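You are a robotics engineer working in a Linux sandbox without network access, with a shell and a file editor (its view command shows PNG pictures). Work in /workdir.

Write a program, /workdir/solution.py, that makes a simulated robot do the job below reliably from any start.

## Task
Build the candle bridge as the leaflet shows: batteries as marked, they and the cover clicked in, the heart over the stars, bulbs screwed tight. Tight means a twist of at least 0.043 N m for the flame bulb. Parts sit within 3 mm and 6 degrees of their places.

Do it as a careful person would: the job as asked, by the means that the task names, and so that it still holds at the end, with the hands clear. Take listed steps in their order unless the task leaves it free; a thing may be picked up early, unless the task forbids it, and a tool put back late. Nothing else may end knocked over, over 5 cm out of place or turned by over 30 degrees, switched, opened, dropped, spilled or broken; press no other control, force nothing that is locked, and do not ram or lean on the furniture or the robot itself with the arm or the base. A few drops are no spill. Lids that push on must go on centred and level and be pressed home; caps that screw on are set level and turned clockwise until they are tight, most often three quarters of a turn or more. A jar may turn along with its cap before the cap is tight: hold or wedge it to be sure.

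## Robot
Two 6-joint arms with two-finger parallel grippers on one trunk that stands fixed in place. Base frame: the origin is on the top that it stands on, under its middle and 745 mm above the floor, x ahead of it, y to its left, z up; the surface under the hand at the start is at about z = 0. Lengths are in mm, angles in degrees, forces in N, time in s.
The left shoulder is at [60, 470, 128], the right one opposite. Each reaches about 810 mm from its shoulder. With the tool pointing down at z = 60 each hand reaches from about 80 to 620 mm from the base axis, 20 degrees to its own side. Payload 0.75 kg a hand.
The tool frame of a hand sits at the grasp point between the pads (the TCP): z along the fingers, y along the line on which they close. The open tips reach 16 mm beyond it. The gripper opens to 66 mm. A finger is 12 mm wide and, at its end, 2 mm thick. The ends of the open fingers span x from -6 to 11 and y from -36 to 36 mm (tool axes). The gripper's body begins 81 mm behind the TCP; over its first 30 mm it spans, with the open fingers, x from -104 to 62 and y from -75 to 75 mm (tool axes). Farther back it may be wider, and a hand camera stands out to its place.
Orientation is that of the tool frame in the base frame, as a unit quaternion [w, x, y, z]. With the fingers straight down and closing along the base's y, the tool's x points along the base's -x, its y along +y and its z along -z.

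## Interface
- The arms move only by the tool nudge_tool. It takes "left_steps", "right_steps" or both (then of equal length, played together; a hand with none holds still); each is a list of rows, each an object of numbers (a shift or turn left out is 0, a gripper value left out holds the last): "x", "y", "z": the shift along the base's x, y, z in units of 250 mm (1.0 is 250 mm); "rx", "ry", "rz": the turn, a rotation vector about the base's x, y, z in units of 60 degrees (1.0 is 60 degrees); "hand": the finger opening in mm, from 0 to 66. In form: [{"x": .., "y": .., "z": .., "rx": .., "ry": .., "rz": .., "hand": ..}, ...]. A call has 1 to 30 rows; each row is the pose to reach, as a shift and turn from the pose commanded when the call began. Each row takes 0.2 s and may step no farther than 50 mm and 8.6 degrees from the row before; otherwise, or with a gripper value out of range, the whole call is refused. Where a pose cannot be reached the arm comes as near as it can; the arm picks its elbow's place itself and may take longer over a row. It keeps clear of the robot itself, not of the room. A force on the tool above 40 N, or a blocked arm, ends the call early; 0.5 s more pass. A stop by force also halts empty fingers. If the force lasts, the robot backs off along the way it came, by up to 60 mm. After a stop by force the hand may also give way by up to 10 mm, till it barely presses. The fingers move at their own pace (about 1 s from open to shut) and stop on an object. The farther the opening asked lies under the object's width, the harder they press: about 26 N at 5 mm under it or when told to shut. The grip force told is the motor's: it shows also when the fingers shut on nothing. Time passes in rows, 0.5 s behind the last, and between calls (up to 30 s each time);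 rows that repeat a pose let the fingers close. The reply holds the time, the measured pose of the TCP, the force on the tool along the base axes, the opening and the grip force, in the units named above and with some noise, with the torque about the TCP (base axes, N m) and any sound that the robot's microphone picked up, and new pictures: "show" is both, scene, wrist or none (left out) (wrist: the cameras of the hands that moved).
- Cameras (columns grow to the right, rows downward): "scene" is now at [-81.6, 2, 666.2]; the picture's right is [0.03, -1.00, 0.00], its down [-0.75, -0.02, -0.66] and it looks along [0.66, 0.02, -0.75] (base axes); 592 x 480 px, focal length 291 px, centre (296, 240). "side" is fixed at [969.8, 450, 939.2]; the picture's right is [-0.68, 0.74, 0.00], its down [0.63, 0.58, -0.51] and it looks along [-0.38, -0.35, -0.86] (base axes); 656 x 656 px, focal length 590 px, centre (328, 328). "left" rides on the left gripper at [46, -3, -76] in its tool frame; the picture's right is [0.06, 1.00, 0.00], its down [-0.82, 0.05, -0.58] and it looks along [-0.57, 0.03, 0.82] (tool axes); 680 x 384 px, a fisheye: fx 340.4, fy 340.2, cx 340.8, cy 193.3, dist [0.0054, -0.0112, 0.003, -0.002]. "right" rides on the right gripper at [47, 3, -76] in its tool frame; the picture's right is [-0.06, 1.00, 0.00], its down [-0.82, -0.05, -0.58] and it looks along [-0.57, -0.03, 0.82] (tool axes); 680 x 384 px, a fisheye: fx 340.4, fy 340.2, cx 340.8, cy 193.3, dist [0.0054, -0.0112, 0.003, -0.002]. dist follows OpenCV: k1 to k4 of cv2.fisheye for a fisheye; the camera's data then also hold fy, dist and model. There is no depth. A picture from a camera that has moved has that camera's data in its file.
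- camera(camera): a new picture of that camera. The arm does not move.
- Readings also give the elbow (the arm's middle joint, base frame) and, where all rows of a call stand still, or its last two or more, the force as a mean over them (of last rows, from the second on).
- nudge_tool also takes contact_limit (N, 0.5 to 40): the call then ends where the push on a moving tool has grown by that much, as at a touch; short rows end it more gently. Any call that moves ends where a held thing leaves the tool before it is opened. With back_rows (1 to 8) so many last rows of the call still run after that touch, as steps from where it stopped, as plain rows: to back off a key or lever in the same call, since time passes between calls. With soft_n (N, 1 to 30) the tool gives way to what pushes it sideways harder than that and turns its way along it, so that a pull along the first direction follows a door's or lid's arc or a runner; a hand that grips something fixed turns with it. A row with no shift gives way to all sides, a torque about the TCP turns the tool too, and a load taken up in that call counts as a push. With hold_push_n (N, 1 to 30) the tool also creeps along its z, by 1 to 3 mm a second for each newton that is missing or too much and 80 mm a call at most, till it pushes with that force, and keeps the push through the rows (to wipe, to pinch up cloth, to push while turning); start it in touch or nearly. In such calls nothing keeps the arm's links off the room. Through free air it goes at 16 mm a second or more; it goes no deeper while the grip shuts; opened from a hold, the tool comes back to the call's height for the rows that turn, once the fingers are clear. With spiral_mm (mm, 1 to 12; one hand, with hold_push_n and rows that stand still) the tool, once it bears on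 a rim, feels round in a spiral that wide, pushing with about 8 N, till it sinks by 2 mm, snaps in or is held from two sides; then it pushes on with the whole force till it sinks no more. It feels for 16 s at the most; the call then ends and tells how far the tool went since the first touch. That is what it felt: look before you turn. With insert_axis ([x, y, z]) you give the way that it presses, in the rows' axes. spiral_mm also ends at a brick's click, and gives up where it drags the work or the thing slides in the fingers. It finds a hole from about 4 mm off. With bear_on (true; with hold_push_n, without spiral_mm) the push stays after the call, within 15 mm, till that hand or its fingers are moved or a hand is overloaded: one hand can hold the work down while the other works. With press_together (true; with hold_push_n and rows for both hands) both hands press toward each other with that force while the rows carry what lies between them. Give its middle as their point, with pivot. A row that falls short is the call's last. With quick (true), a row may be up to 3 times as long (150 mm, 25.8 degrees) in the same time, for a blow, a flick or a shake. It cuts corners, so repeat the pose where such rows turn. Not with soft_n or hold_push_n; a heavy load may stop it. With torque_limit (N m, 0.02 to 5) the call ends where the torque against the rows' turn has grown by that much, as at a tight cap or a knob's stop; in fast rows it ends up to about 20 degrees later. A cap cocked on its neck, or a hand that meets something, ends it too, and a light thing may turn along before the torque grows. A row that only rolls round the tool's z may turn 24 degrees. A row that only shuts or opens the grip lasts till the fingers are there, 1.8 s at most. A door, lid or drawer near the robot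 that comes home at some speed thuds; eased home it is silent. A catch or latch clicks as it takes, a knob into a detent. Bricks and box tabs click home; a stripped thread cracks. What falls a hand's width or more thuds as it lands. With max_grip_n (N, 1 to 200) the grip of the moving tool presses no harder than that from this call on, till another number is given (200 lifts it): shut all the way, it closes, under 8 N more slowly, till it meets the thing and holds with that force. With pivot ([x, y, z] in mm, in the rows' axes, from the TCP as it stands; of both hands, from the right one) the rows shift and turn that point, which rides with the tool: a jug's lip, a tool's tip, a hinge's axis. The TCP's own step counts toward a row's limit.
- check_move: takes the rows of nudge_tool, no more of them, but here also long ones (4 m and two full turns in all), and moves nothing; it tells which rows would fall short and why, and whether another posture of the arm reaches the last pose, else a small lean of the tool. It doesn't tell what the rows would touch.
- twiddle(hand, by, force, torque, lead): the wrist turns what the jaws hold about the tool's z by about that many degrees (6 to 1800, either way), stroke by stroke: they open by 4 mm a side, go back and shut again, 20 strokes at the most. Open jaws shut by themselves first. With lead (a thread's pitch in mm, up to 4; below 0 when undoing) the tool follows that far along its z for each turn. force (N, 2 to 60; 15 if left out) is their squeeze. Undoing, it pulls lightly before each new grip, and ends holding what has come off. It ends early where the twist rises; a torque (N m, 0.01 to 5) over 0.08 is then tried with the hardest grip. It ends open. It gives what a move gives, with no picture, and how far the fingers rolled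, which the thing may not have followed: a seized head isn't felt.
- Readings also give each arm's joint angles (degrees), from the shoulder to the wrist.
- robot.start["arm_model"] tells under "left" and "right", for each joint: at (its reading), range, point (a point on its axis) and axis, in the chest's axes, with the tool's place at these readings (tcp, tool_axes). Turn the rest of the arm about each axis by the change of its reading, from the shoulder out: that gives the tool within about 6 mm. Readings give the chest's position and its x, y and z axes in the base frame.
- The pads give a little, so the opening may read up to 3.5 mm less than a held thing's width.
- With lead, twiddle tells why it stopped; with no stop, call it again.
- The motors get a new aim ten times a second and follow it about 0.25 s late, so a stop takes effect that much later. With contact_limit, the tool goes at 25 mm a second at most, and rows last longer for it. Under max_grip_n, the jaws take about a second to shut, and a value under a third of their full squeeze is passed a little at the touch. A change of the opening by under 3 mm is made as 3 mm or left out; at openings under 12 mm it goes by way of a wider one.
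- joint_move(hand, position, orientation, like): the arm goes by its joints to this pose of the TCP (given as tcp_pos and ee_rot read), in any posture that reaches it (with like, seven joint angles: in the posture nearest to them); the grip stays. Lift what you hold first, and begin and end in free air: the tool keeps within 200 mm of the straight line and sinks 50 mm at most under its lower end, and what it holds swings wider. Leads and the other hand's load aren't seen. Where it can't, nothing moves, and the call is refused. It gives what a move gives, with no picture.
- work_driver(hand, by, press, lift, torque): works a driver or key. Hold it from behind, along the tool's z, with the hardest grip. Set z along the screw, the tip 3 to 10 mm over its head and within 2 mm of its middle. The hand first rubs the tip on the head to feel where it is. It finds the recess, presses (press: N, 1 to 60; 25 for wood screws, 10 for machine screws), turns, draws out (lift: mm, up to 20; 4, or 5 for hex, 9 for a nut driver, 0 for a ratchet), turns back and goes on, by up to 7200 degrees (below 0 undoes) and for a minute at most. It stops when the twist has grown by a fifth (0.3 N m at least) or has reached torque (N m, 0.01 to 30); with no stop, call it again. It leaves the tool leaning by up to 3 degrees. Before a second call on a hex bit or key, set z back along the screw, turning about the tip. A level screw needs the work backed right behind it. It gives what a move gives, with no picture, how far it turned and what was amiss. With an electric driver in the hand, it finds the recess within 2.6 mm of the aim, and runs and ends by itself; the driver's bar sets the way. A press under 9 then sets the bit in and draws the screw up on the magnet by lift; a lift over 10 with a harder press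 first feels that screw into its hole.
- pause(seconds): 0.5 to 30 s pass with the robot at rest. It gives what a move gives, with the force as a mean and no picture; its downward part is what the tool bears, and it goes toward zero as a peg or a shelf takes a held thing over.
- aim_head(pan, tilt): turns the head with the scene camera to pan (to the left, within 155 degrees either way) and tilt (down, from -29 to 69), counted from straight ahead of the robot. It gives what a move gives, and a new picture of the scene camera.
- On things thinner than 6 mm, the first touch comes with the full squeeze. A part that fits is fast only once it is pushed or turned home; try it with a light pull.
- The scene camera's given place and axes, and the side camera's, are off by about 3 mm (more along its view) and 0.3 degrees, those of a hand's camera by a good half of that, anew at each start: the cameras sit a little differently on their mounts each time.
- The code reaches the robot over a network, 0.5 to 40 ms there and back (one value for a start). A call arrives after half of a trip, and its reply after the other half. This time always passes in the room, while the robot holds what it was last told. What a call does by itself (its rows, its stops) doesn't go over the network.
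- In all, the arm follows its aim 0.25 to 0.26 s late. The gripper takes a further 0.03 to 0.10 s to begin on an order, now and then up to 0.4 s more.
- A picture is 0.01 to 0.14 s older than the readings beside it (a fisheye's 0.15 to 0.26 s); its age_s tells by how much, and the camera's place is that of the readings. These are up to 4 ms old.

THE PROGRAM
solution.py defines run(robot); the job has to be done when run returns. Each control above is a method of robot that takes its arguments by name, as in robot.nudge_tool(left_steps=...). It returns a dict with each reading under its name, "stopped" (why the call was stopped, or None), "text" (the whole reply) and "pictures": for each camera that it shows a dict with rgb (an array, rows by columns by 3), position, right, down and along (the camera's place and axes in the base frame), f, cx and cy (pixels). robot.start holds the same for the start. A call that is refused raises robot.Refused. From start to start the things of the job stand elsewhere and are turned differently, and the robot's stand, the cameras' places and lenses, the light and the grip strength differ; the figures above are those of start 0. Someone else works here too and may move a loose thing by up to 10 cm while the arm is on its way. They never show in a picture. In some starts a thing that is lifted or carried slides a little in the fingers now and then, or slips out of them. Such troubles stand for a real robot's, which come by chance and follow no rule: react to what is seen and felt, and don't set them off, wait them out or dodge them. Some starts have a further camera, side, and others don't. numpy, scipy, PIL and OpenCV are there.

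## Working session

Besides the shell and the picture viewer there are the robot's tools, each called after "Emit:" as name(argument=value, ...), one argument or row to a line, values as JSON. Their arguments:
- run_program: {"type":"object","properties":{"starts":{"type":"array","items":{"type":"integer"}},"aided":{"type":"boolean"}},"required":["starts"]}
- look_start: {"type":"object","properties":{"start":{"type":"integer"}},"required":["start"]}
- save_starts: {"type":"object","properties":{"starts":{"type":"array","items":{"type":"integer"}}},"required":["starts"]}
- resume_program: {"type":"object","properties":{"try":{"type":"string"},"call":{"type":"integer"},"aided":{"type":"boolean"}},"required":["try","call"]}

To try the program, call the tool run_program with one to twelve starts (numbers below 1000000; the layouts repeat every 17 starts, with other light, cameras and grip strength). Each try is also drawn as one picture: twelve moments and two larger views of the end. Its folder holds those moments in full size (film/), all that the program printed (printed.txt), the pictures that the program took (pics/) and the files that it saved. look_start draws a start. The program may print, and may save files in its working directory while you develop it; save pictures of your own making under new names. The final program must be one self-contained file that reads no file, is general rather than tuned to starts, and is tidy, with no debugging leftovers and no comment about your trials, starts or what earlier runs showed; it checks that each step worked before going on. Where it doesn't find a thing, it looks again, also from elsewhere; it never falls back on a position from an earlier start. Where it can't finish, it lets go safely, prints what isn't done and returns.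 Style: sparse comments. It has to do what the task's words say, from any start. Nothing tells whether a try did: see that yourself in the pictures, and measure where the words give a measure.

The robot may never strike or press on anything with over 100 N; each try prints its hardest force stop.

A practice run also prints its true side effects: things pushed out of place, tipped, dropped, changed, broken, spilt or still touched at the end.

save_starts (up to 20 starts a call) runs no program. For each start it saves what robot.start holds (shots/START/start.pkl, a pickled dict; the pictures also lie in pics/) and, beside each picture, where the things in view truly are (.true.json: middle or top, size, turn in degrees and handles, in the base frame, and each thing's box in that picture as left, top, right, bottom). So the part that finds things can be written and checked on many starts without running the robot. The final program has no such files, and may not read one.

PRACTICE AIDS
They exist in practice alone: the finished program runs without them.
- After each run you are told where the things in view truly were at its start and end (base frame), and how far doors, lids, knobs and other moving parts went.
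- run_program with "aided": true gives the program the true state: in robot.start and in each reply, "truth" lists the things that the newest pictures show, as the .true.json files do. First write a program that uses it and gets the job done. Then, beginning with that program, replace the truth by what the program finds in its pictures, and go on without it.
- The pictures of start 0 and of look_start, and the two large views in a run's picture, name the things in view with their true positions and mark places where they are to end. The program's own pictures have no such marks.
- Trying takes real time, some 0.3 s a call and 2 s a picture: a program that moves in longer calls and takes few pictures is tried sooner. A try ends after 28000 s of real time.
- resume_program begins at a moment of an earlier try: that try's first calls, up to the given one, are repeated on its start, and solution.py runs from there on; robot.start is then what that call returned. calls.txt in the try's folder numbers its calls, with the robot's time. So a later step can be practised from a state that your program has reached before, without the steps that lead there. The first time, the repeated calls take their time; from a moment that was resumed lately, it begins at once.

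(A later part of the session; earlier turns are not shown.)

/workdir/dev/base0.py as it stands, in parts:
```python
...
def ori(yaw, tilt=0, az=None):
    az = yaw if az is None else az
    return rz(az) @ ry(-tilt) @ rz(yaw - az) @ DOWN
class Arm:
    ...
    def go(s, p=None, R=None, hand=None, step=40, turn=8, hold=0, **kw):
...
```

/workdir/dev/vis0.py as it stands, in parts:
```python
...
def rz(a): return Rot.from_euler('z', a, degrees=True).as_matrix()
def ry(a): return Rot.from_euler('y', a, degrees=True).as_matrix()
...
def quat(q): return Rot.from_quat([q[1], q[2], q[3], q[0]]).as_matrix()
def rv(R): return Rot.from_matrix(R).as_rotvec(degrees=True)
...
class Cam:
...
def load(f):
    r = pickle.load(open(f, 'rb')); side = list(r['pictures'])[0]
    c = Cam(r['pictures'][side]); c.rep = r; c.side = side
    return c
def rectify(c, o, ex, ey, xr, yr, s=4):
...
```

View /workdir/tmp/a.png

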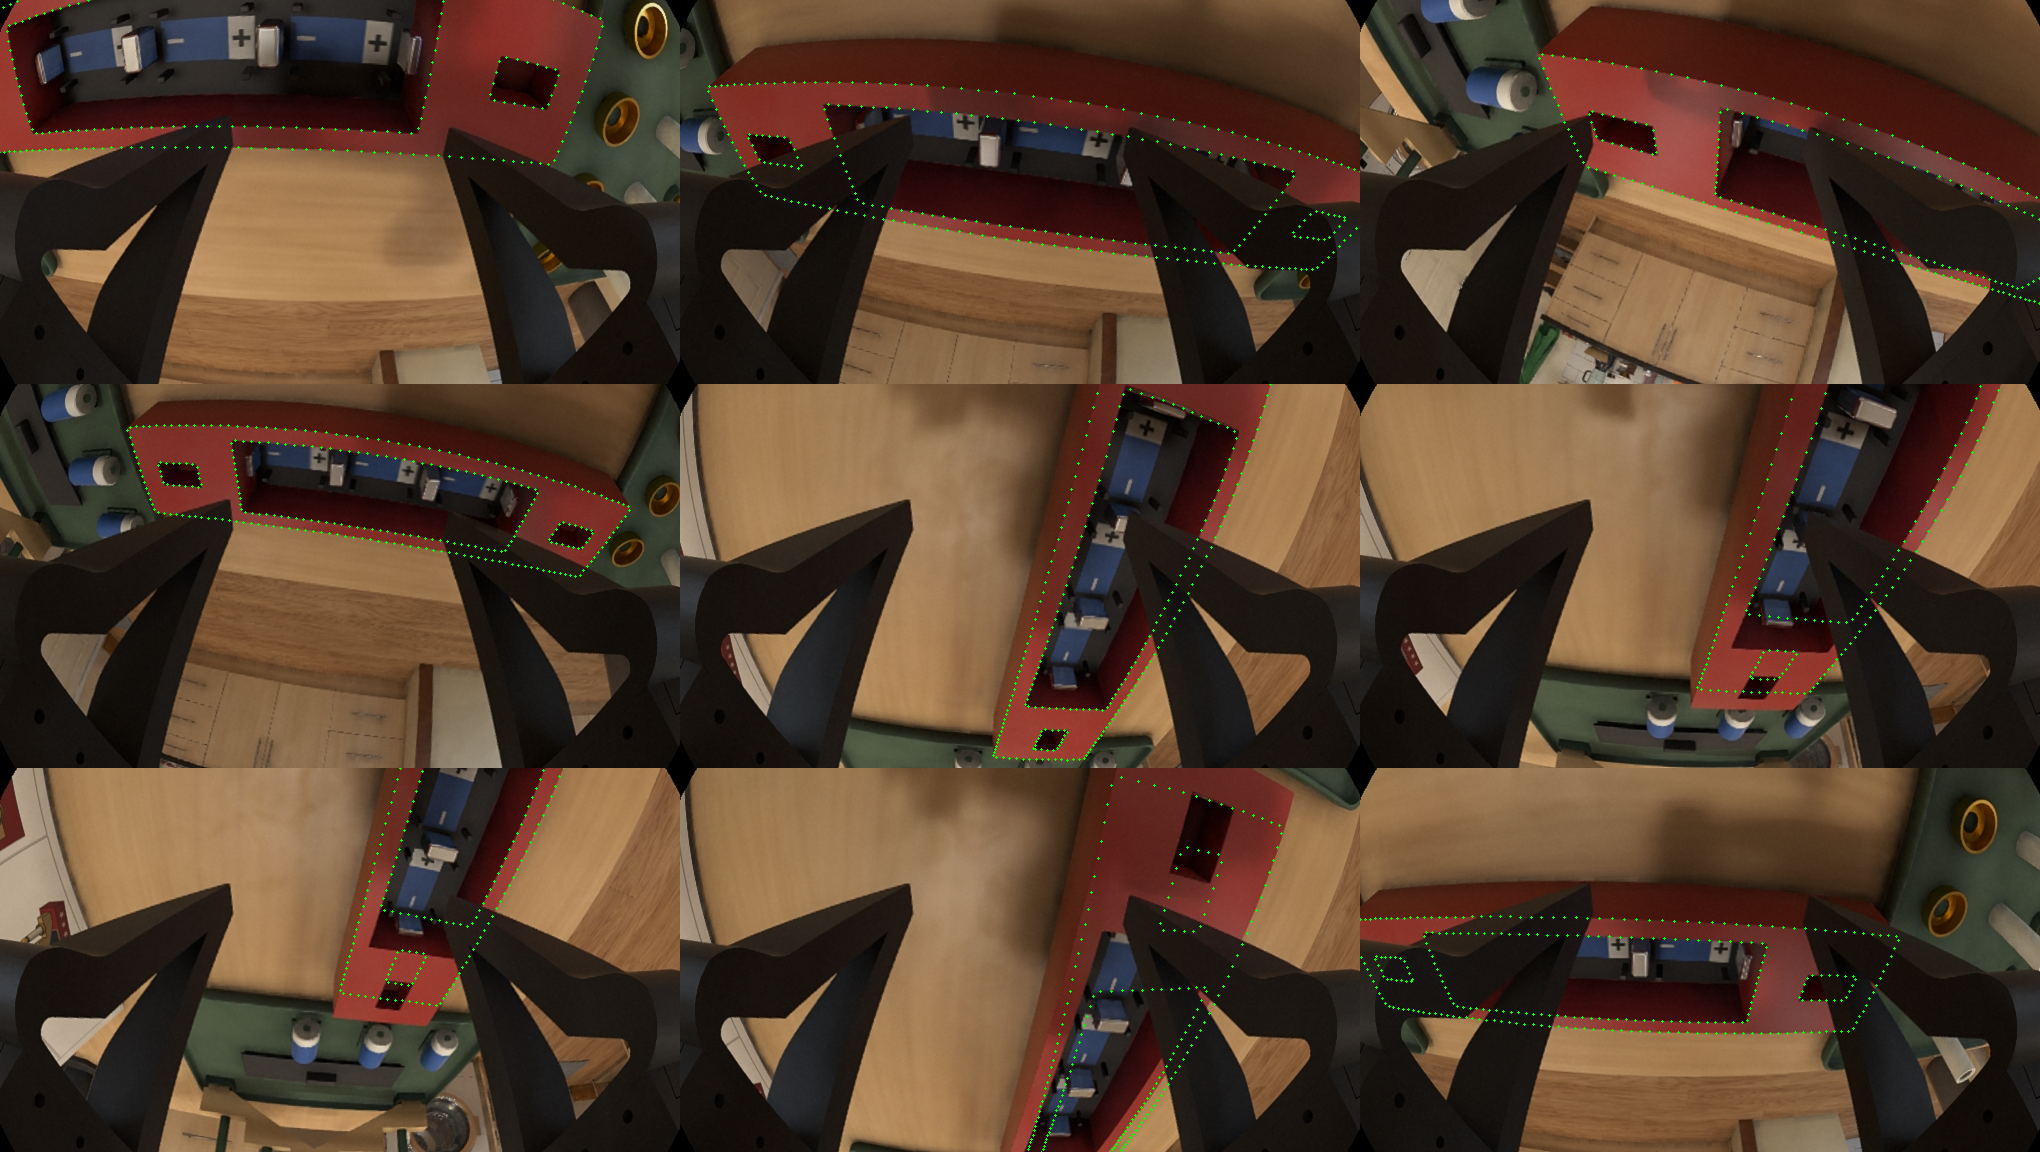

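```bash
cd /workdir; cat > dev/g2.py <<'E'
import sys; sys.path.insert(0,'dev')
from vis0 import *
C=pickle.load(open('tmp/cams_plinth.pkl','rb'))
ims=[rectify(C[n],(0,0,z),(1,0,0),(0,1,0),(-100,100),(-32,32),4.5) for n,z in (('v00',8),('v06',8),('v01',8),('v05',8))]
ims2=[rectify(C[n],(0,0,0),(1,0,0),(0,0,1),(-100,100),(-10,54),4.5) for n in ('v01','v11')]
a=np.vstack([np.hstack(ims[:2]),np.hstack(ims[2:]),np.hstack(ims2)])
z=cv2.resize(C['v00'].rgb[0:140,20:440,::-1],(1800,600),interpolation=cv2.INTER_CUBIC); z=(255*(z/255.)**.6).astype(np.uint8)
cv2.imwrite('tmp/a.png',np.vstack([a,z]))
for n in C: print(n,C[n].p)
E
python3 dev/g2.py
```

```text
v00 [ 49.44  34.08 160.07]
v01 [ -9.79  91.48 131.09]
v02 [-70.07 107.33 122.01]
v05 [-12.42 125.57 206.24]
v06 [ 84.27  71.64 169.19]
v07 [ 21.29  68.84 140.97]
v08 [ 15.76  63.96 193.93]
v09 [168.39  77.07 134.77]
v11 [ 44.31 116.91 171.33]
```

View /workdir/tmp/a.png

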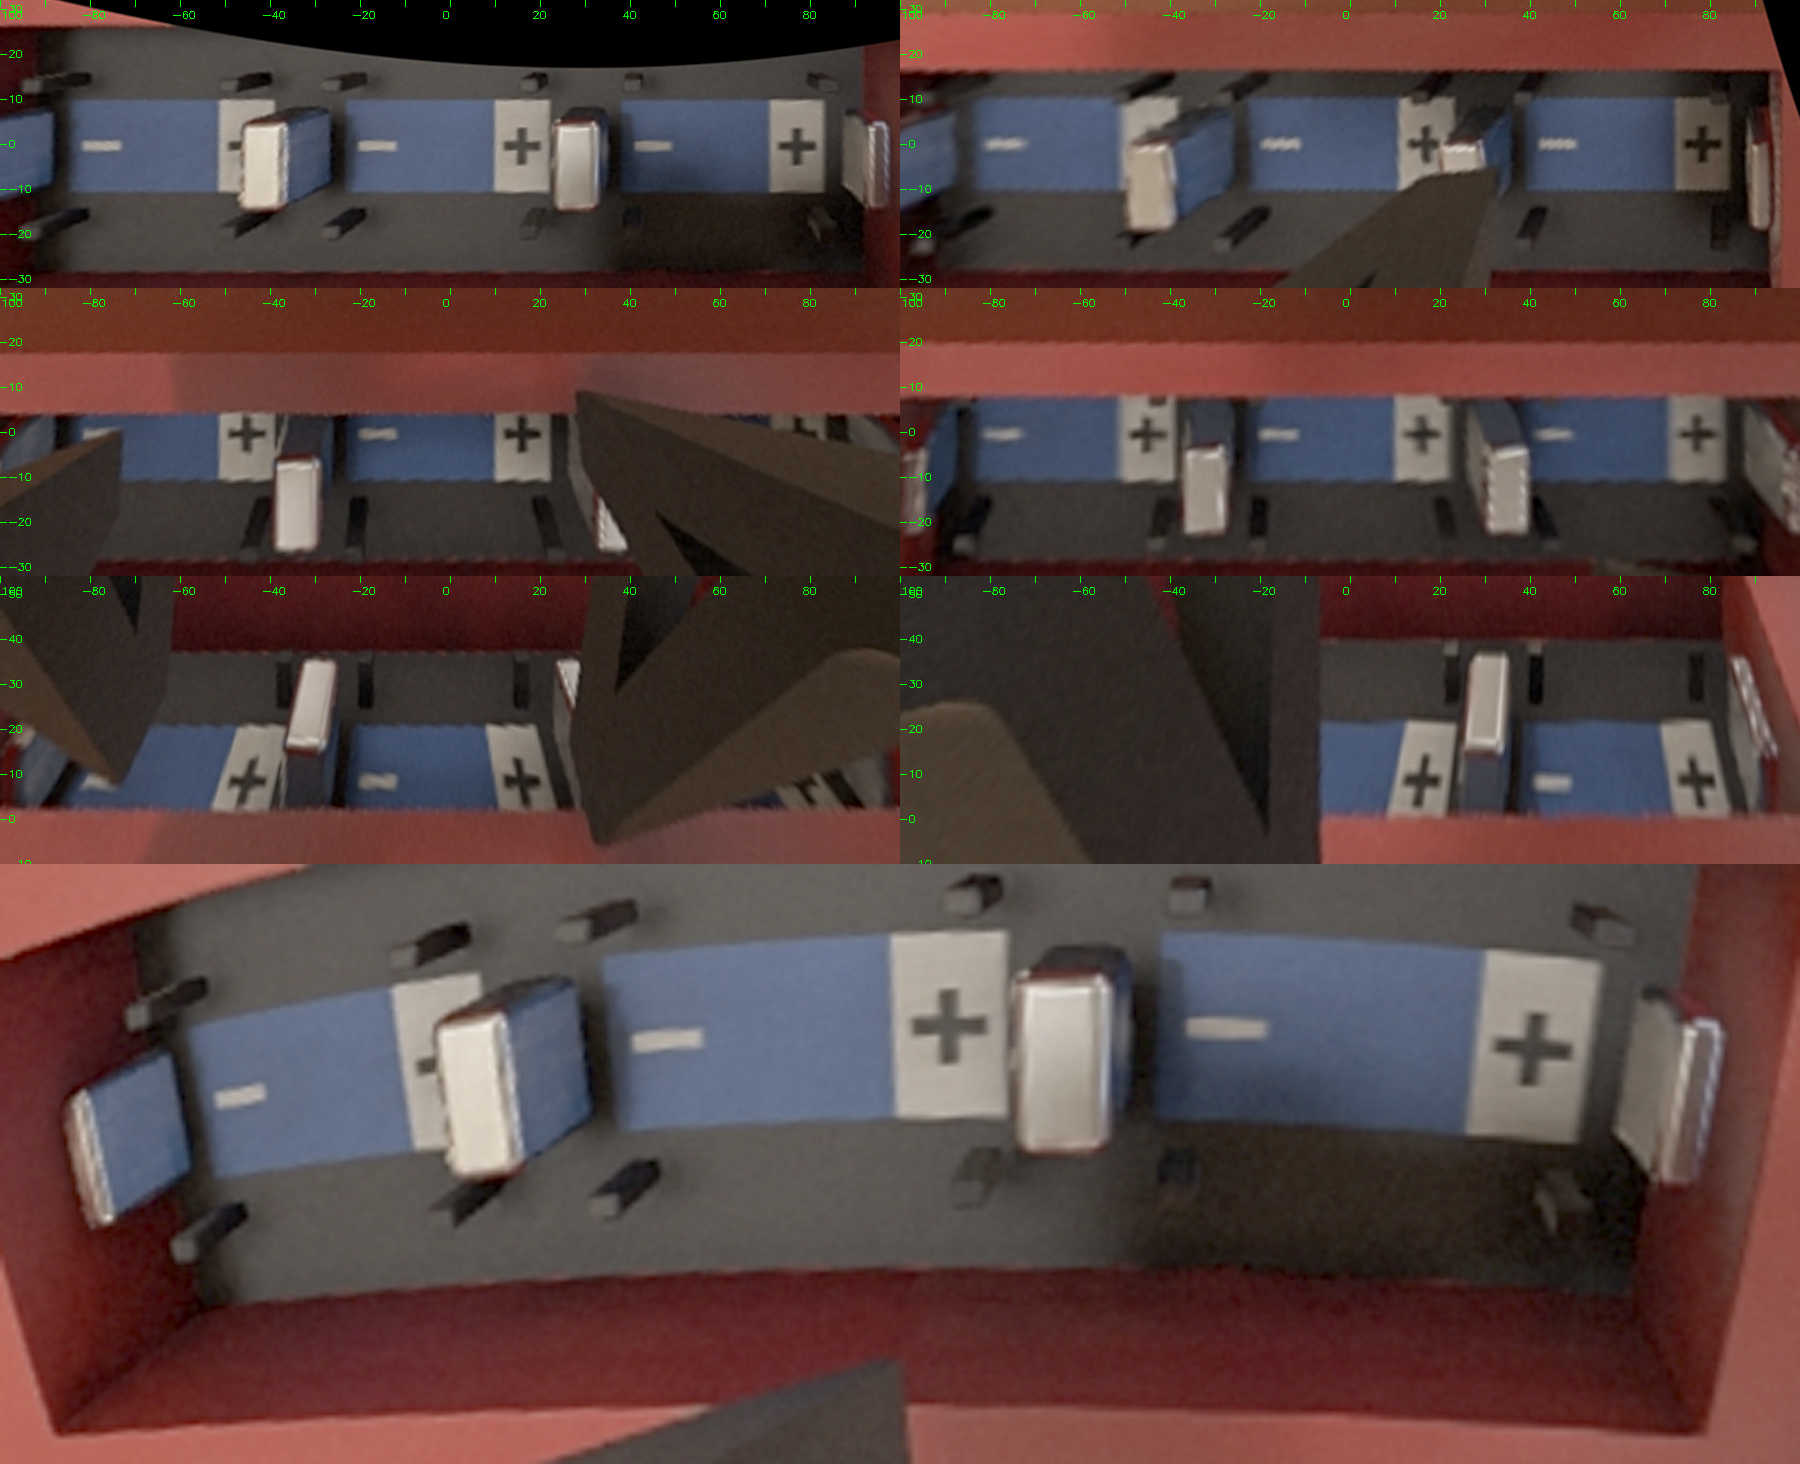

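```bash
cd /workdir; cat > dev/g3.py <<'E'
import sys; sys.path.insert(0,'dev')
from vis0 import *
D='runs/004_start13/'
# manual points: post tops (centre of socket top) and block corners, arch frame: x along, y=+12 heart face
for n in ('v27','v28','v31','v32','v33','v30'):
    c=load(D+n+'.pkl'); cv2.imwrite('tmp/'+n+'.png',c.rgb[:,:,::-1])
ims=[]
for s,o,y in ((4,(483,-353,4),3),(5,(491,-349,4),3)):
    st=pickle.load(open(f'shots/{s}/start.pkl','rb')); c=Cam(st['pictures']['side'])
    R=rz(y); sg=1 if c.p[1]>0 else -1
    ims.append(rectify(c,np.array(o)+R[:,1]*12*sg,R[:,0],(0,0,1),(-180,180),(-20,210),2.5))
a=np.hstack(ims)
b=cv2.resize(load(D+'v32.pkl').rgb[0:310,60:560,::-1],(900,558),interpolation=cv2.INTER_CUBIC)
c=cv2.resize(load(D+'v33.pkl').rgb[0:310,0:500,::-1],(900,558),interpolation=cv2.INTER_CUBIC)
cv2.imwrite('tmp/a.png',np.vstack([a,(255*(np.hstack([b,c])/255.)**.7).astype(np.uint8)]))
E
python3 dev/g3.py
```

```text
(no output)
```

View /workdir/tmp/a.png

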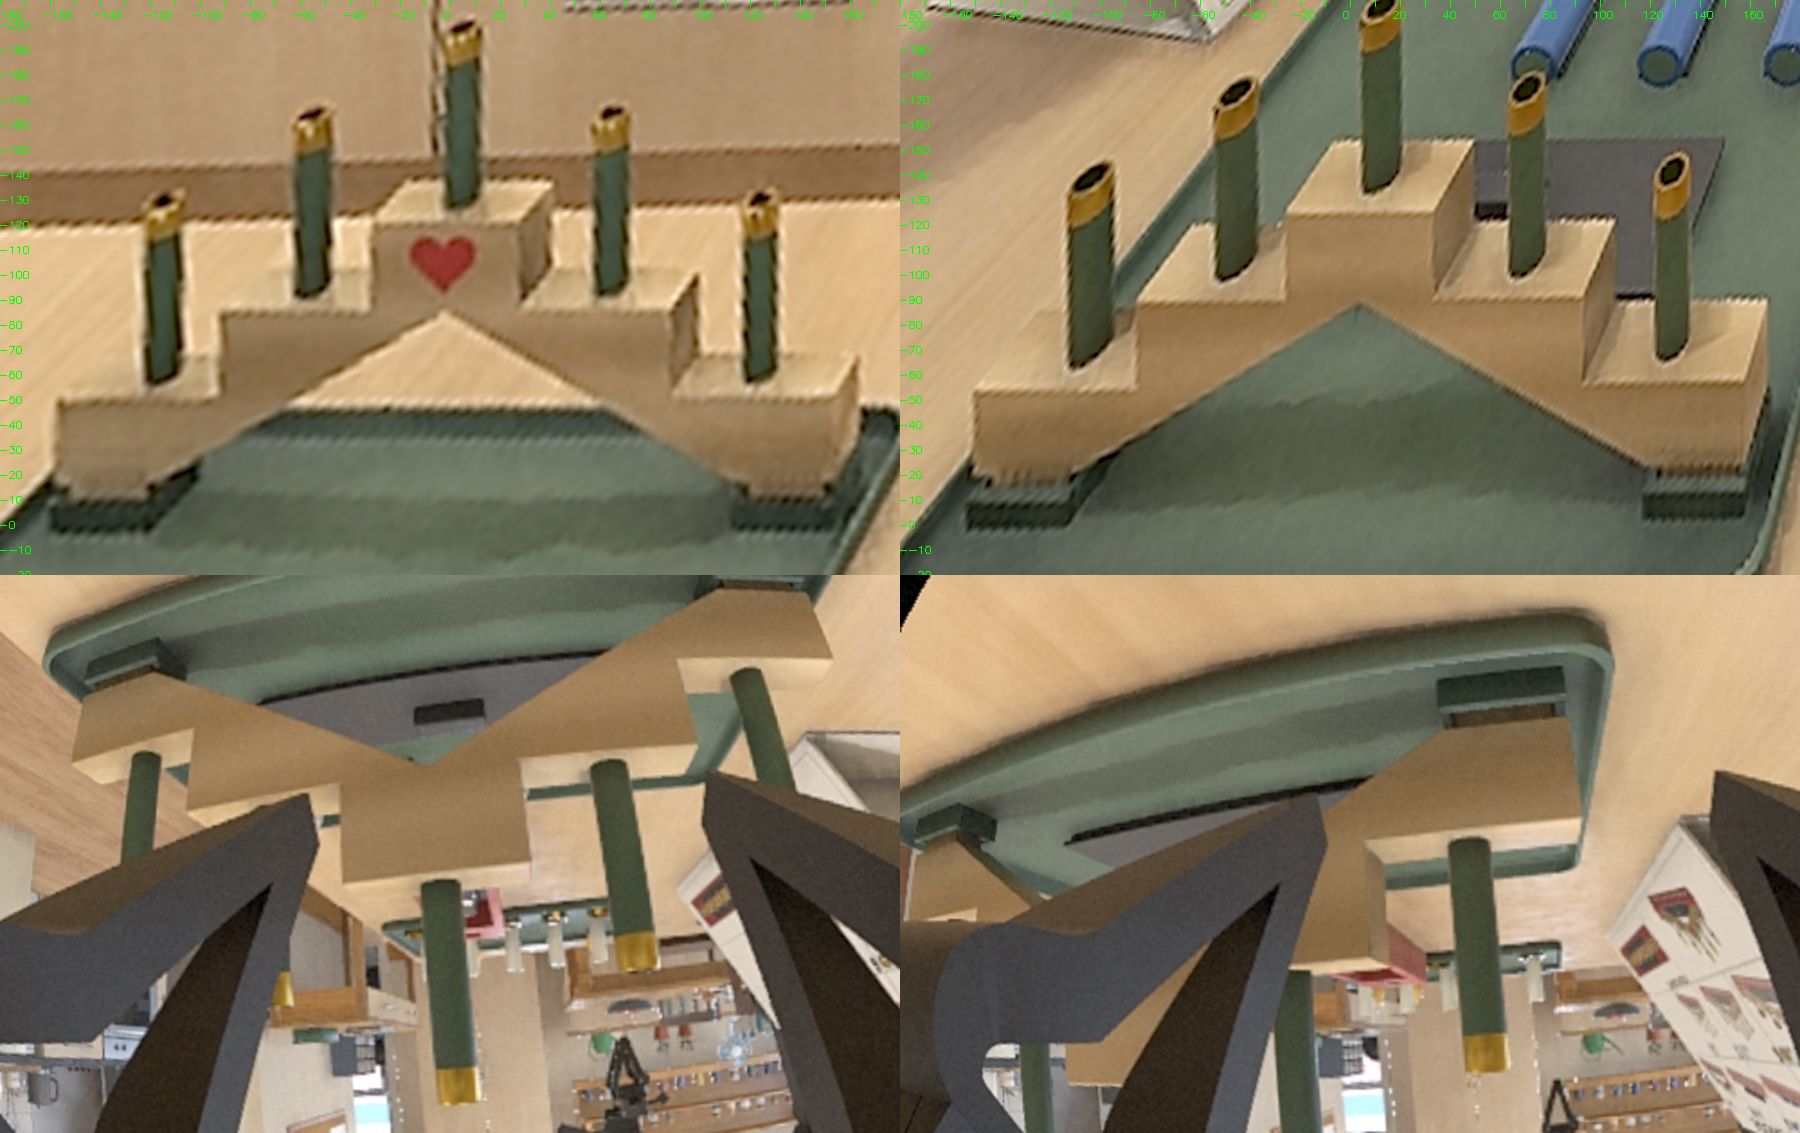

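```bash
cd /workdir
cat > dev/k1.py <<'E'
import sys; sys.path.insert(0,'dev')
from vis0 import *
import re
UP,FORE,HAND,BEND=305.94,300.,199.7,np.degrees(np.arctan2(60,300))
def fk(q,sh):
    # q: waist (about +z), shoulder, elbow, forearm roll, wrist pitch, wrist roll
    R=rz(q[0]); e=sh+R@ry(q[1]+BEND)@[0,0,UP]
    R=R@ry(q[1]+q[2]); w=e+R@[0,0,FORE]
    R=R@rz(q[3])@ry(q[4])@rz(q[5]); return w+R[:,2]*HAND,R
def ik(p,R,sh):
    w=p-R[:,2]*HAND-sh; d=np.linalg.norm(w)
    a=np.degrees(np.arctan2(w[1],w[0])); up=np.degrees(np.arctan2(np.hypot(w[0],w[1]),w[2]))
    s=up-np.degrees(np.arccos((d*d+UP**2-FORE**2)/(2*d*UP)))-BEND
    e=180-np.degrees(np.arccos((UP**2+FORE**2-d*d)/(2*UP*FORE)))+BEND
    M=(rz(a)@ry(s+e)).T@R
    return np.r_[a,s,e,Rot.from_matrix(M).as_euler('ZYZ',degrees=True)]
if __name__=='__main__':
    for n in ('v00','v03','v07','v18','v23','v26','v31'):
        c=load('runs/004_start13/'+n+'.pkl'); r=c.rep; s=c.side; sh=np.array([60,470 if s=='left' else -470,0])+r['chest position']
        p,R=np.array(r[s+'_tcp_pos']),quat(r[s+'_ee_rot'])
        print(s,ik(p,R,sh),np.array(r[s+'_joint angles']),R.T@(c.p-p),rv(R.T@c.R))
    for s in range(4):
        st=pickle.load(open(f'shots/{s}/start.pkl','rb'))
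        for side in ('left','right'):
            c=Cam(st['pictures'][side]);p,R=np.array(st[side+'_tcp_pos']),quat(st[side+'_ee_rot']); print(s,side,R.T@(c.p-p),rv(R.T@c.R),c.f,c.c, np.linalg.norm(np.array(st['arm_model'][side]['tcp'])-st['arm_model'][side]['point'][5]),st['arm_model'][side]['point'][1],st['chest position'])
E
python3 dev/k1.py
```

```text
Traceback (most recent call last):
  File "/workdir/dev/k1.py", line 19, in <module>
    c=load('runs/004_start13/'+n+'.pkl'); r=c.rep; s=c.side; sh=np.array([60,470 if s=='left' else -470,0])+r['chest position']
                                                                                                            ~^^^^^^^^^^^^^^^^^^
KeyError: 'chest position'
```

```bash
cd /workdir; python3 -c "
import pickle
r=pickle.load(open('runs/004_start13/v00.pkl','rb')); print(r.keys(), r['text'])
"
```

```text
dict_keys(['stopped', 'text', 'taken', 'pictures']) taken
```

```bash
cd /workdir; python3 - <<'E'
import sys; sys.path.insert(0,'dev')
from k1 import *
for s in range(5):
    st=pickle.load(open(f'shots/{s}/start.pkl','rb'))
    for side in ('left','right'):
        c=Cam(st['pictures'][side]);p,R=np.array(st[side+'_tcp_pos']),quat(st[side+'_ee_rot']); 
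        sh=np.array([60,470 if side=='left' else -470,0])+st['chest position']
        print(s,side,R.T@(c.p-p),rv(R.T@c.R),c.f,c.c, ik(p,R,sh),np.array(st[side+'_joint angles'])[[0,1,3,4,5,6]],st['chest position'][2])
log=pickle.load(open('runs/004_start13/steps.pkl','rb'))
sh=np.array([60,470,128.])
DOWN=np.diag([-1.,1,-1])
prev=None
for ax,c,p,R,f,q in log[:56]:
    qc=ik(c,DOWN,sh); qm=ik(p,R,sh)
    print(ax,qc[[0,1,2,4]],qm-qc,f)
E
```

```text
0 left [ 46.96  -2.53 -75.96] [-28.12 -26.53  83.53] [340.4 340.2] [340.3 192.8] [-37.16  -6.03  80.78   0.12 106.06 -37.01] [ 37.1  -6.   80.8  -0.1 106.   37. ] 127.8
0 right [ 47.3    2.56 -76.47] [-26.96 -28.57  90.18] [340.4 340.2] [340.3 192.8] [ 63.58  38.31  32.79   0.   109.92  63.35] [ 63.6  38.3  32.8   0.1 109.8  63.3] 127.8
1 left [ 46.72  -2.69 -76.16] [-28.15 -26.45  83.65] [340.4 340.2] [340.3 192.8] [-16.83 -12.41  81.59   0.02 111.54 -16.82] [ 16.8 -12.3  81.5   0.  111.6  16.8] 128.1
1 right [ 47.41   2.18 -75.86] [-26.98 -28.52  90.2 ] [340.4 340.2] [340.3 192.8] [ 0.1  -3.82 99.29 -0.23 85.45 -0.11] [ 0.1 -3.7 99.2 -0.2 85.5 -0.2] 128.1
2 left [ 46.22  -2.74 -76.17] [-28.11 -26.42  83.62] [340.4 340.2] [340.3 192.8] [-17.78 -16.91  90.57   0.12 107.1  -17.75] [ 17.7 -16.8  90.4  -0.1 107.1  17.7] 127.9
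2 right [ 46.22   2.29 -76.55] [-26.88 -28.44  90.22] [340.4 340.2] [340.3 192.8] [ 0.1  -3.91 99.28  0.   85.31 -0.01] [ 0.1 -3.8 99.1  0.  85.4 -0.1] 127.9
3 left [ 46.66  -2.78 -76.06] [-27.95 -26.38  83.62] [340.4 340.2] [340.3 192.8] [-36.94  -5.25  73.69   0.02 112.3  -36.82] [ 36.9  -5.1  73.5   0.1 112.4  36.8] 128.0
3 right [ 46.93   2.56 -76.64] [-26.8  -28.41  90.24] [340.4 340.2] [340.3 192.8] [ 0.05 -3.98 99.37  0.12 85.3   0.15] [ 0.  -3.8 99.1  0.1 85.5  0.1] 128.0
4 left [ 46.51  -2.49 -76.05] [-28.02 -26.37  83.68] [340.4 340.2] [340.3 192.8] [-35.7  -14.24  81.73   0.11 113.15 -35.65] [ 35.6 -14.1  81.7   0.  113.1  35.5] 127.8
4 right [ 46.8    2.56 -76.28] [-26.93 -28.35  90.25] [340.4 340.2] [340.3 192.8] [ 62.93  32.9   42.35  -0.01 105.77  62.7 ] [ 62.9  33.   42.3   0.1 105.7  62.6] 127.8
0 [-39.53  38.92  55.68  85.41] [-0.3  -0.51  1.83 -0.04 -0.91  0.05] [-13.8  11.1  -3.1]
0 [-39.39  39.33  54.93  85.73] [-0.33 -0.75  2.29 -0.04 -1.12 -0.1 ] [-14.1  12.   -3. ]
0 [-39.26  39.75  54.18  86.07] [-0.2  -0.74  2.15 -0.13 -1.07 -0.08] [-15.6  12.   -3.3]
0 [-39.12  40.18  53.41  86.41] [-0.3  -0.62  2.2  -0.11 -1.09 -0.18] [-15.2  11.8  -3.7]
0 [-38.99  40.62  52.62  86.76] [-0.2  -0.74  2.19 -0.11 -0.95 -0.08] [-15.   12.   -3.7]
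0 [-38.86  41.06  51.82  87.12] [-0.09 -0.7   2.22 -0.11 -1.02  0.03] [-15.3  12.   -2.5]
0 [-38.73  41.52  51.    87.49] [-0.12 -0.56  2.07 -0.04 -1.09 -0.01] [-15.   12.5  -3.4]
0 [-38.59  41.98  50.16  87.86] [-0.12 -0.61  2.06 -0.11 -0.95  0.01] [-16.3  12.7  -3.6]
0 [-38.73  41.52  51.    87.49] [ 0.04 -0.16  1.24 -0.11 -0.59  0.16] [-1.4  1.3  1. ]
0 [-38.86  41.06  51.82  87.12] [ 0.17  0.29  1.15 -0.07 -0.61  0.29] [11.3 -9.3  2.9]
0 [-38.99  40.62  52.62  86.76] [ 0.24  0.77  0.64 -0.2  -0.25  0.37] [ 14.  -10.3   2.1]
0 [-39.12  40.18  53.41  86.41] [ 0.23  1.05  1.18 -0.15 -0.59  0.36] [ 18.1 -14.3   1.4]
0 [-39.26  39.75  54.18  86.07] [ 0.26  1.51  0.63 -0.13 -0.33  0.39] [ 19.3 -15.3   1.2]
0 [-39.39  39.33  54.93  85.73] [ 0.02  1.56  0.5  -0.14 -0.26  0.27] [ 18.  -15.8   0.1]
0 [-39.53  38.92  55.68  85.41] [ 0.15  1.32  0.82 -0.16 -0.49  0.4 ] [ 18.2 -15.3   0.6]
0 [-39.67  38.51  56.41  85.09] [ 0.13  1.33  0.9  -0.08 -0.51  0.36] [ 17.4 -14.7   1.2]
0 [-39.81  38.11  57.12  84.77] [ 0.1   1.4   0.86 -0.16 -0.45  0.35] [ 17.8 -14.6   1. ]
0 [-39.94  37.71  57.83  84.46] [ 0.17  1.27  1.05 -0.08 -0.6   0.41] [ 18.1 -13.8  -0.2]
0 [-40.08  37.32  58.52  84.16] [ 0.07  1.3   0.78 -0.09 -0.36  0.31] [ 16.4 -14.5   0.6]
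0 [-40.22  36.93  59.2   83.87] [ 0.22  1.23  0.79 -0.09 -0.3   0.34] [ 16.5 -14.1  -0.2]
0 [-40.36  36.55  59.87  83.58] [ 0.13  1.22  0.83 -0.1  -0.33  0.26] [ 16.9 -13.2   0.8]
0 [-40.51  36.18  60.53  83.29] [ 0.12  1.52  0.43 -0.1  -0.24  0.25] [ 17.3 -13.8   0.1]
0 [-40.36  36.55  59.87  83.58] [-0.02  1.04  1.27 -0.1  -0.6   0.11] [12.2 -9.  -0.3]
0 [-40.22  36.93  59.2   83.87] [-0.13  0.65  1.88 -0.1  -0.82 -0.  ] [-3.6  3.5 -5.9]
0 [-40.08  37.32  58.52  84.16] [-0.19  0.27  1.81 -0.14 -0.84 -0.06] [-6.5  6.2 -5. ]
0 [-39.94  37.71  57.83  84.46] [-0.11 -0.15  2.26 -0.15 -1.03  0.03] [-8.3  7.8 -3. ]
0 [-39.81  38.11  57.12  84.77] [-0.13 -0.52  1.84 -0.03 -0.75 -0.01] [-13.7  11.1  -3.7]
0 [-39.67  38.51  56.41  85.09] [-0.14 -0.47  1.81 -0.12 -0.83 -0.01] [-14.4  10.8  -3. ]
1 [-39.5   38.17  57.    84.83] [-0.11 -0.09  1.08 -0.12 -0.49  0.01] [-2.   1.9 -0.4]
1 [-39.34  37.84  57.59  84.57] [-0.1   0.2   0.62 -0.11 -0.33  0.02] [ 6.8 -6.4  3.7]
1 [-39.17  37.52  58.16  84.32] [-0.05  0.45  0.79 -0.24 -0.41  0.09] [10.1 -8.8  3. ]
1 [-39.    37.2   58.73  84.07] [-0.12  0.78  0.75 -0.21 -0.36  0.02] [ 11.2 -10.3   1.5]
1 [-38.83  36.88  59.29  83.83] [-0.05  1.04  0.75 -0.09 -0.39  0.08] [ 14.1 -11.9   0.9]
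1 [-38.66  36.57  59.84  83.59] [-0.08  1.36  0.52 -0.07 -0.32  0.04] [ 16.4 -12.3   1.2]
1 [-38.49  36.26  60.38  83.36] [-0.1   1.45  0.66 -0.14 -0.46  0.03] [ 16.4 -14.    0.1]
1 [-38.32  35.96  60.92  83.13] [-0.12  1.42  0.66 -0.14 -0.43  0.01] [ 16.4 -14.    0.4]
1 [-38.49  36.26  60.38  83.36] [ 0.05  1.07  1.24 -0.14 -0.67  0.18] [ 8.5 -5.1 -2.7]
1 [-38.66  36.57  59.84  83.59] [ 0.2   0.78  1.7  -0.14 -0.83  0.34] [ 1.1 -0.6 -4. ]
1 [-38.83  36.88  59.29  83.83] [ 0.15  0.49  1.98 -0.09 -1.07  0.27] [-6.2  4.7 -5.2]
1 [-39.    37.2   58.73  84.07] [ 0.2   0.12  2.22 -0.11 -1.11  0.33] [-7.9  6.3 -3.4]
1 [-39.17  37.52  58.16  84.32] [ 0.17 -0.12  2.   -0.17 -1.13  0.42] [-9.9  8.9 -4. ]
1 [-39.34  37.84  57.59  84.57] [ 0.23 -0.47  1.95 -0.11 -0.98  0.47] [-13.5  10.9  -3.1]
1 [-39.5   38.17  57.    84.83] [ 0.07 -0.53  1.97 -0.11 -0.93  0.31] [-13.9  11.5  -3.3]
1 [-39.67  38.51  56.41  85.09] [ 0.05 -0.26  1.49 -0.12 -0.72  0.29] [-14.6  11.9  -3.2]
1 [-39.83  38.85  55.8   85.35] [ 0.2  -0.43  1.74 -0.12 -0.81  0.44] [-14.8  12.6  -2.5]
1 [-40.    39.19  55.19  85.62] [ 0.24 -0.45  1.8  -0.12 -0.85  0.48] [-13.5  12.5  -3. ]
1 [-40.16  39.54  54.56  85.9 ] [ 0.2  -0.48  1.88 -0.12 -0.9   0.44] [-14.2  11.2  -3.6]
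1 [-40.32  39.89  53.93  86.18] [ 0.18 -0.43  1.74 -0.12 -0.81  0.31] [-14.5  12.2  -3.2]
1 [-40.49  40.25  53.28  86.47] [ 0.14 -0.65  2.09 -0.12 -0.94  0.27] [-12.1  10.1  -2.7]
1 [-40.65  40.62  52.62  86.76] [ 0.2  -0.65  2.11 -0.12 -0.96  0.33] [-14.9  12.2  -2.7]
1 [-40.49  40.25  53.28  86.47] [ 0.03 -0.27  1.42 -0.12 -0.66  0.16] [-9.3  8.2 -1.1]
1 [-40.32  39.89  53.93  86.18] [-0.13  0.09  0.77 -0.12 -0.37 -0.  ] [ 5.4 -5.2  3.4]
1 [-40.16  39.54  54.56  85.9 ] [-0.1   0.33  1.23 -0.18 -0.81  0.03] [10.  -8.7  2.1]
1 [-40.    39.19  55.19  85.62] [-0.18  0.71  0.65 -0.17 -0.45 -0.05] [ 10.2 -10.    2.5]
1 [-39.83  38.85  55.8   85.35] [-0.22  1.09  0.69 -0.12 -0.38 -0.1 ] [ 15.3 -13.    1. ]
1 [-39.67  38.51  56.41  85.09] [-0.19  1.28  1.12 -0.09 -0.69 -0.07] [ 17.5 -14.6   0.7]
```

```bash
cd /workdir; cat > dev/logger.py <<'E'

import pickle as _pk, time as _tm
class _Logged:
    def __init__(s, robot):
        s._r = robot; s.start = robot.start; s.Refused = robot.Refused; s._f = open('log.pkl', 'wb'); s.n = 0
        _pk.dump(('start', {}, robot.start), s._f)
    def note(s, tag, **k):
        _pk.dump(('note:' + tag, k, None), s._f); s._f.flush()
    def __getattr__(s, name):
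        fn = getattr(s._r, name)
        def call(**k):
            rep = fn(**k); s.n += 1
            _pk.dump((name, k, rep), s._f); s._f.flush()
            return rep
        return call
E
cat > dev/e3.py <<'E'
SH = {'left': np.array([60, 470, 128.]), 'right': np.array([60, -470, 128.])}
def reach(side, p, R):
    w = np.array(p) - 199.7 * R[:, 2] - SH[side]
    d = np.linalg.norm(w)
    if d > 598: return False
    el = np.arcsin(w[2] / d) - np.arccos((d * d + 300 ** 2 - 305.9 ** 2) / (2 * d * 300))
    az = np.arctan2(w[1], w[0])
    f = np.array([np.cos(el) * np.cos(az), np.cos(el) * np.sin(az), np.sin(el)])
    return np.degrees(np.arccos(f @ R[:, 2])) < 123
def run(robot):
    robot = _Logged(robot)
    L, R = Arm(robot, 'left'), Arm(robot, 'right')
    rng = np.random.default_rng(1)
    def view(A, p, Rm, pic=True, **k):
        if not reach(A.side, p, Rm): print('SKIP', p); return
        A.go(p, Rm, hold=3, **k); robot.note('cmd', side=A.side, p=A.cp.copy(), R=A.cR.copy())
        if pic: robot.camera(camera=A.side)
    view(R, [300, -200, 330], ori(0), False); view(R, [350, -350, 300], ori(0), False)
    for A, p in ((R, [350, -300, 300]), (L, [350, 330, 280])):
        rep = robot.joint_move(hand=A.side, position=p, orientation=[0, 0, 1, 0]); print(rep['text'])
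        A.cp, A.cR = np.array(p, float), ori(0)
    print(robot.check_move(left_steps=[dict(x=2.0)])['text'])
    robot.camera(camera='scene')
    for p, o in (([420, 100, 170], ori(0, 0)), ([440, 120, 110], ori(0, 0)), ([400, 150, 230], ori(-45, 0)), ([460, 160, 130], ori(-90, 0)), ([440, 160, 120], ori(-90, 0)),
                 ([420, 60, 150], ori(-20, 12, -45)), ([400, 140, 130], ori(-45, 0)), ([380, 200, 200], ori(-70, 0)), ([420, 300, 150], ori(-130, 0)),
                 ([350, 390, 150], ori(0)), ([450, 390, 150], ori(0)), ([550, 390, 150], ori(0)), ([450, 320, 130], ori(60)), ([450, 470, 150], ori(-70)), ([320, 400, 250], ori(0))):
        view(L, p, o)
    for i in range(14):
        view(L, np.array([430, 300, 170]) + rng.uniform(-1, 1, 3) * [70, 100, 50], ori(rng.uniform(-50, 20), rng.uniform(0, 12), rng.uniform(-90, 30)), False)
    view(L, [330, 300, 200], ori(0), False)
    view(L, [260, 330, 150], ori(0), False)
    view(L, [330, 300, 250], ori(0), False)
    view(R, [400, -200, 280], ori(0), False)
    for p, o in (([420, -150, 200], ori(60)), ([430, -100, 150], ori(90)), ([430, -40, 110], ori(90, 10)), ([430, -20, 120], ori(90, 20)), ([400, -60, 140], ori(20, 10, 45)),
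                 ([420, -170, 130], ori(90)), ([450, -170, 130], ori(0)), ([420, -170, 250], ori(0)), ([400, -260, 260], ori(0)), ([400, -200, 240], ori(-70))):
        view(R, p, o)
    for i in range(14):
        view(R, np.array([400, -100, 190]) + rng.uniform(-1, 1, 3) * [50, 60, 50], ori(rng.uniform(20, 90), rng.uniform(0, 20), rng.uniform(0, 90)), False)
    view(R, [400, -70, 170], ori(90, 35), False)
    view(L, [400, 200, 200], ori(0), False)
    view(L, [400, 130, 140], ori(0), False); robot.camera(camera='right')
    view(L, [400, 130, 140], ori(-90), False); robot.camera(camera='right')
    L.go(hand=0, hold=5); robot.camera(camera='right'); robot.camera(camera='left')
    view(R, [400, -150, 280], ori(0), False); view(R, [350, -330, 300], ori(0), False)
    view(L, [350, 200, 140], ori(-45), False)
    view(L, [345, 200, 50], ori(-45), False)
    p = L.cp + [0, 0, -70]
    rep = L.go(p, step=5, contact_limit=5); print(rep['text'])
    for i in range(3): L.go(L.cp + [0, 0, -8], hold=3)
    for i in range(6): L.go(L.cp + [0, 0, 10], hold=3)
    rep = L.go(L.cp + [0, 0, -25], hold=3)
    rep = robot.nudge_tool(left_steps=[{}] * 20, hold_push_n=20); print(rep['text'])
    rep = robot.pause(seconds=1); print(rep['text'])
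    for i in range(4): L.go(L.cp + [0, 0, 15], hold=3)
E
cat dev/base0.py dev/logger.py dev/e3.py > solution.py
```

```text
(no output)
```

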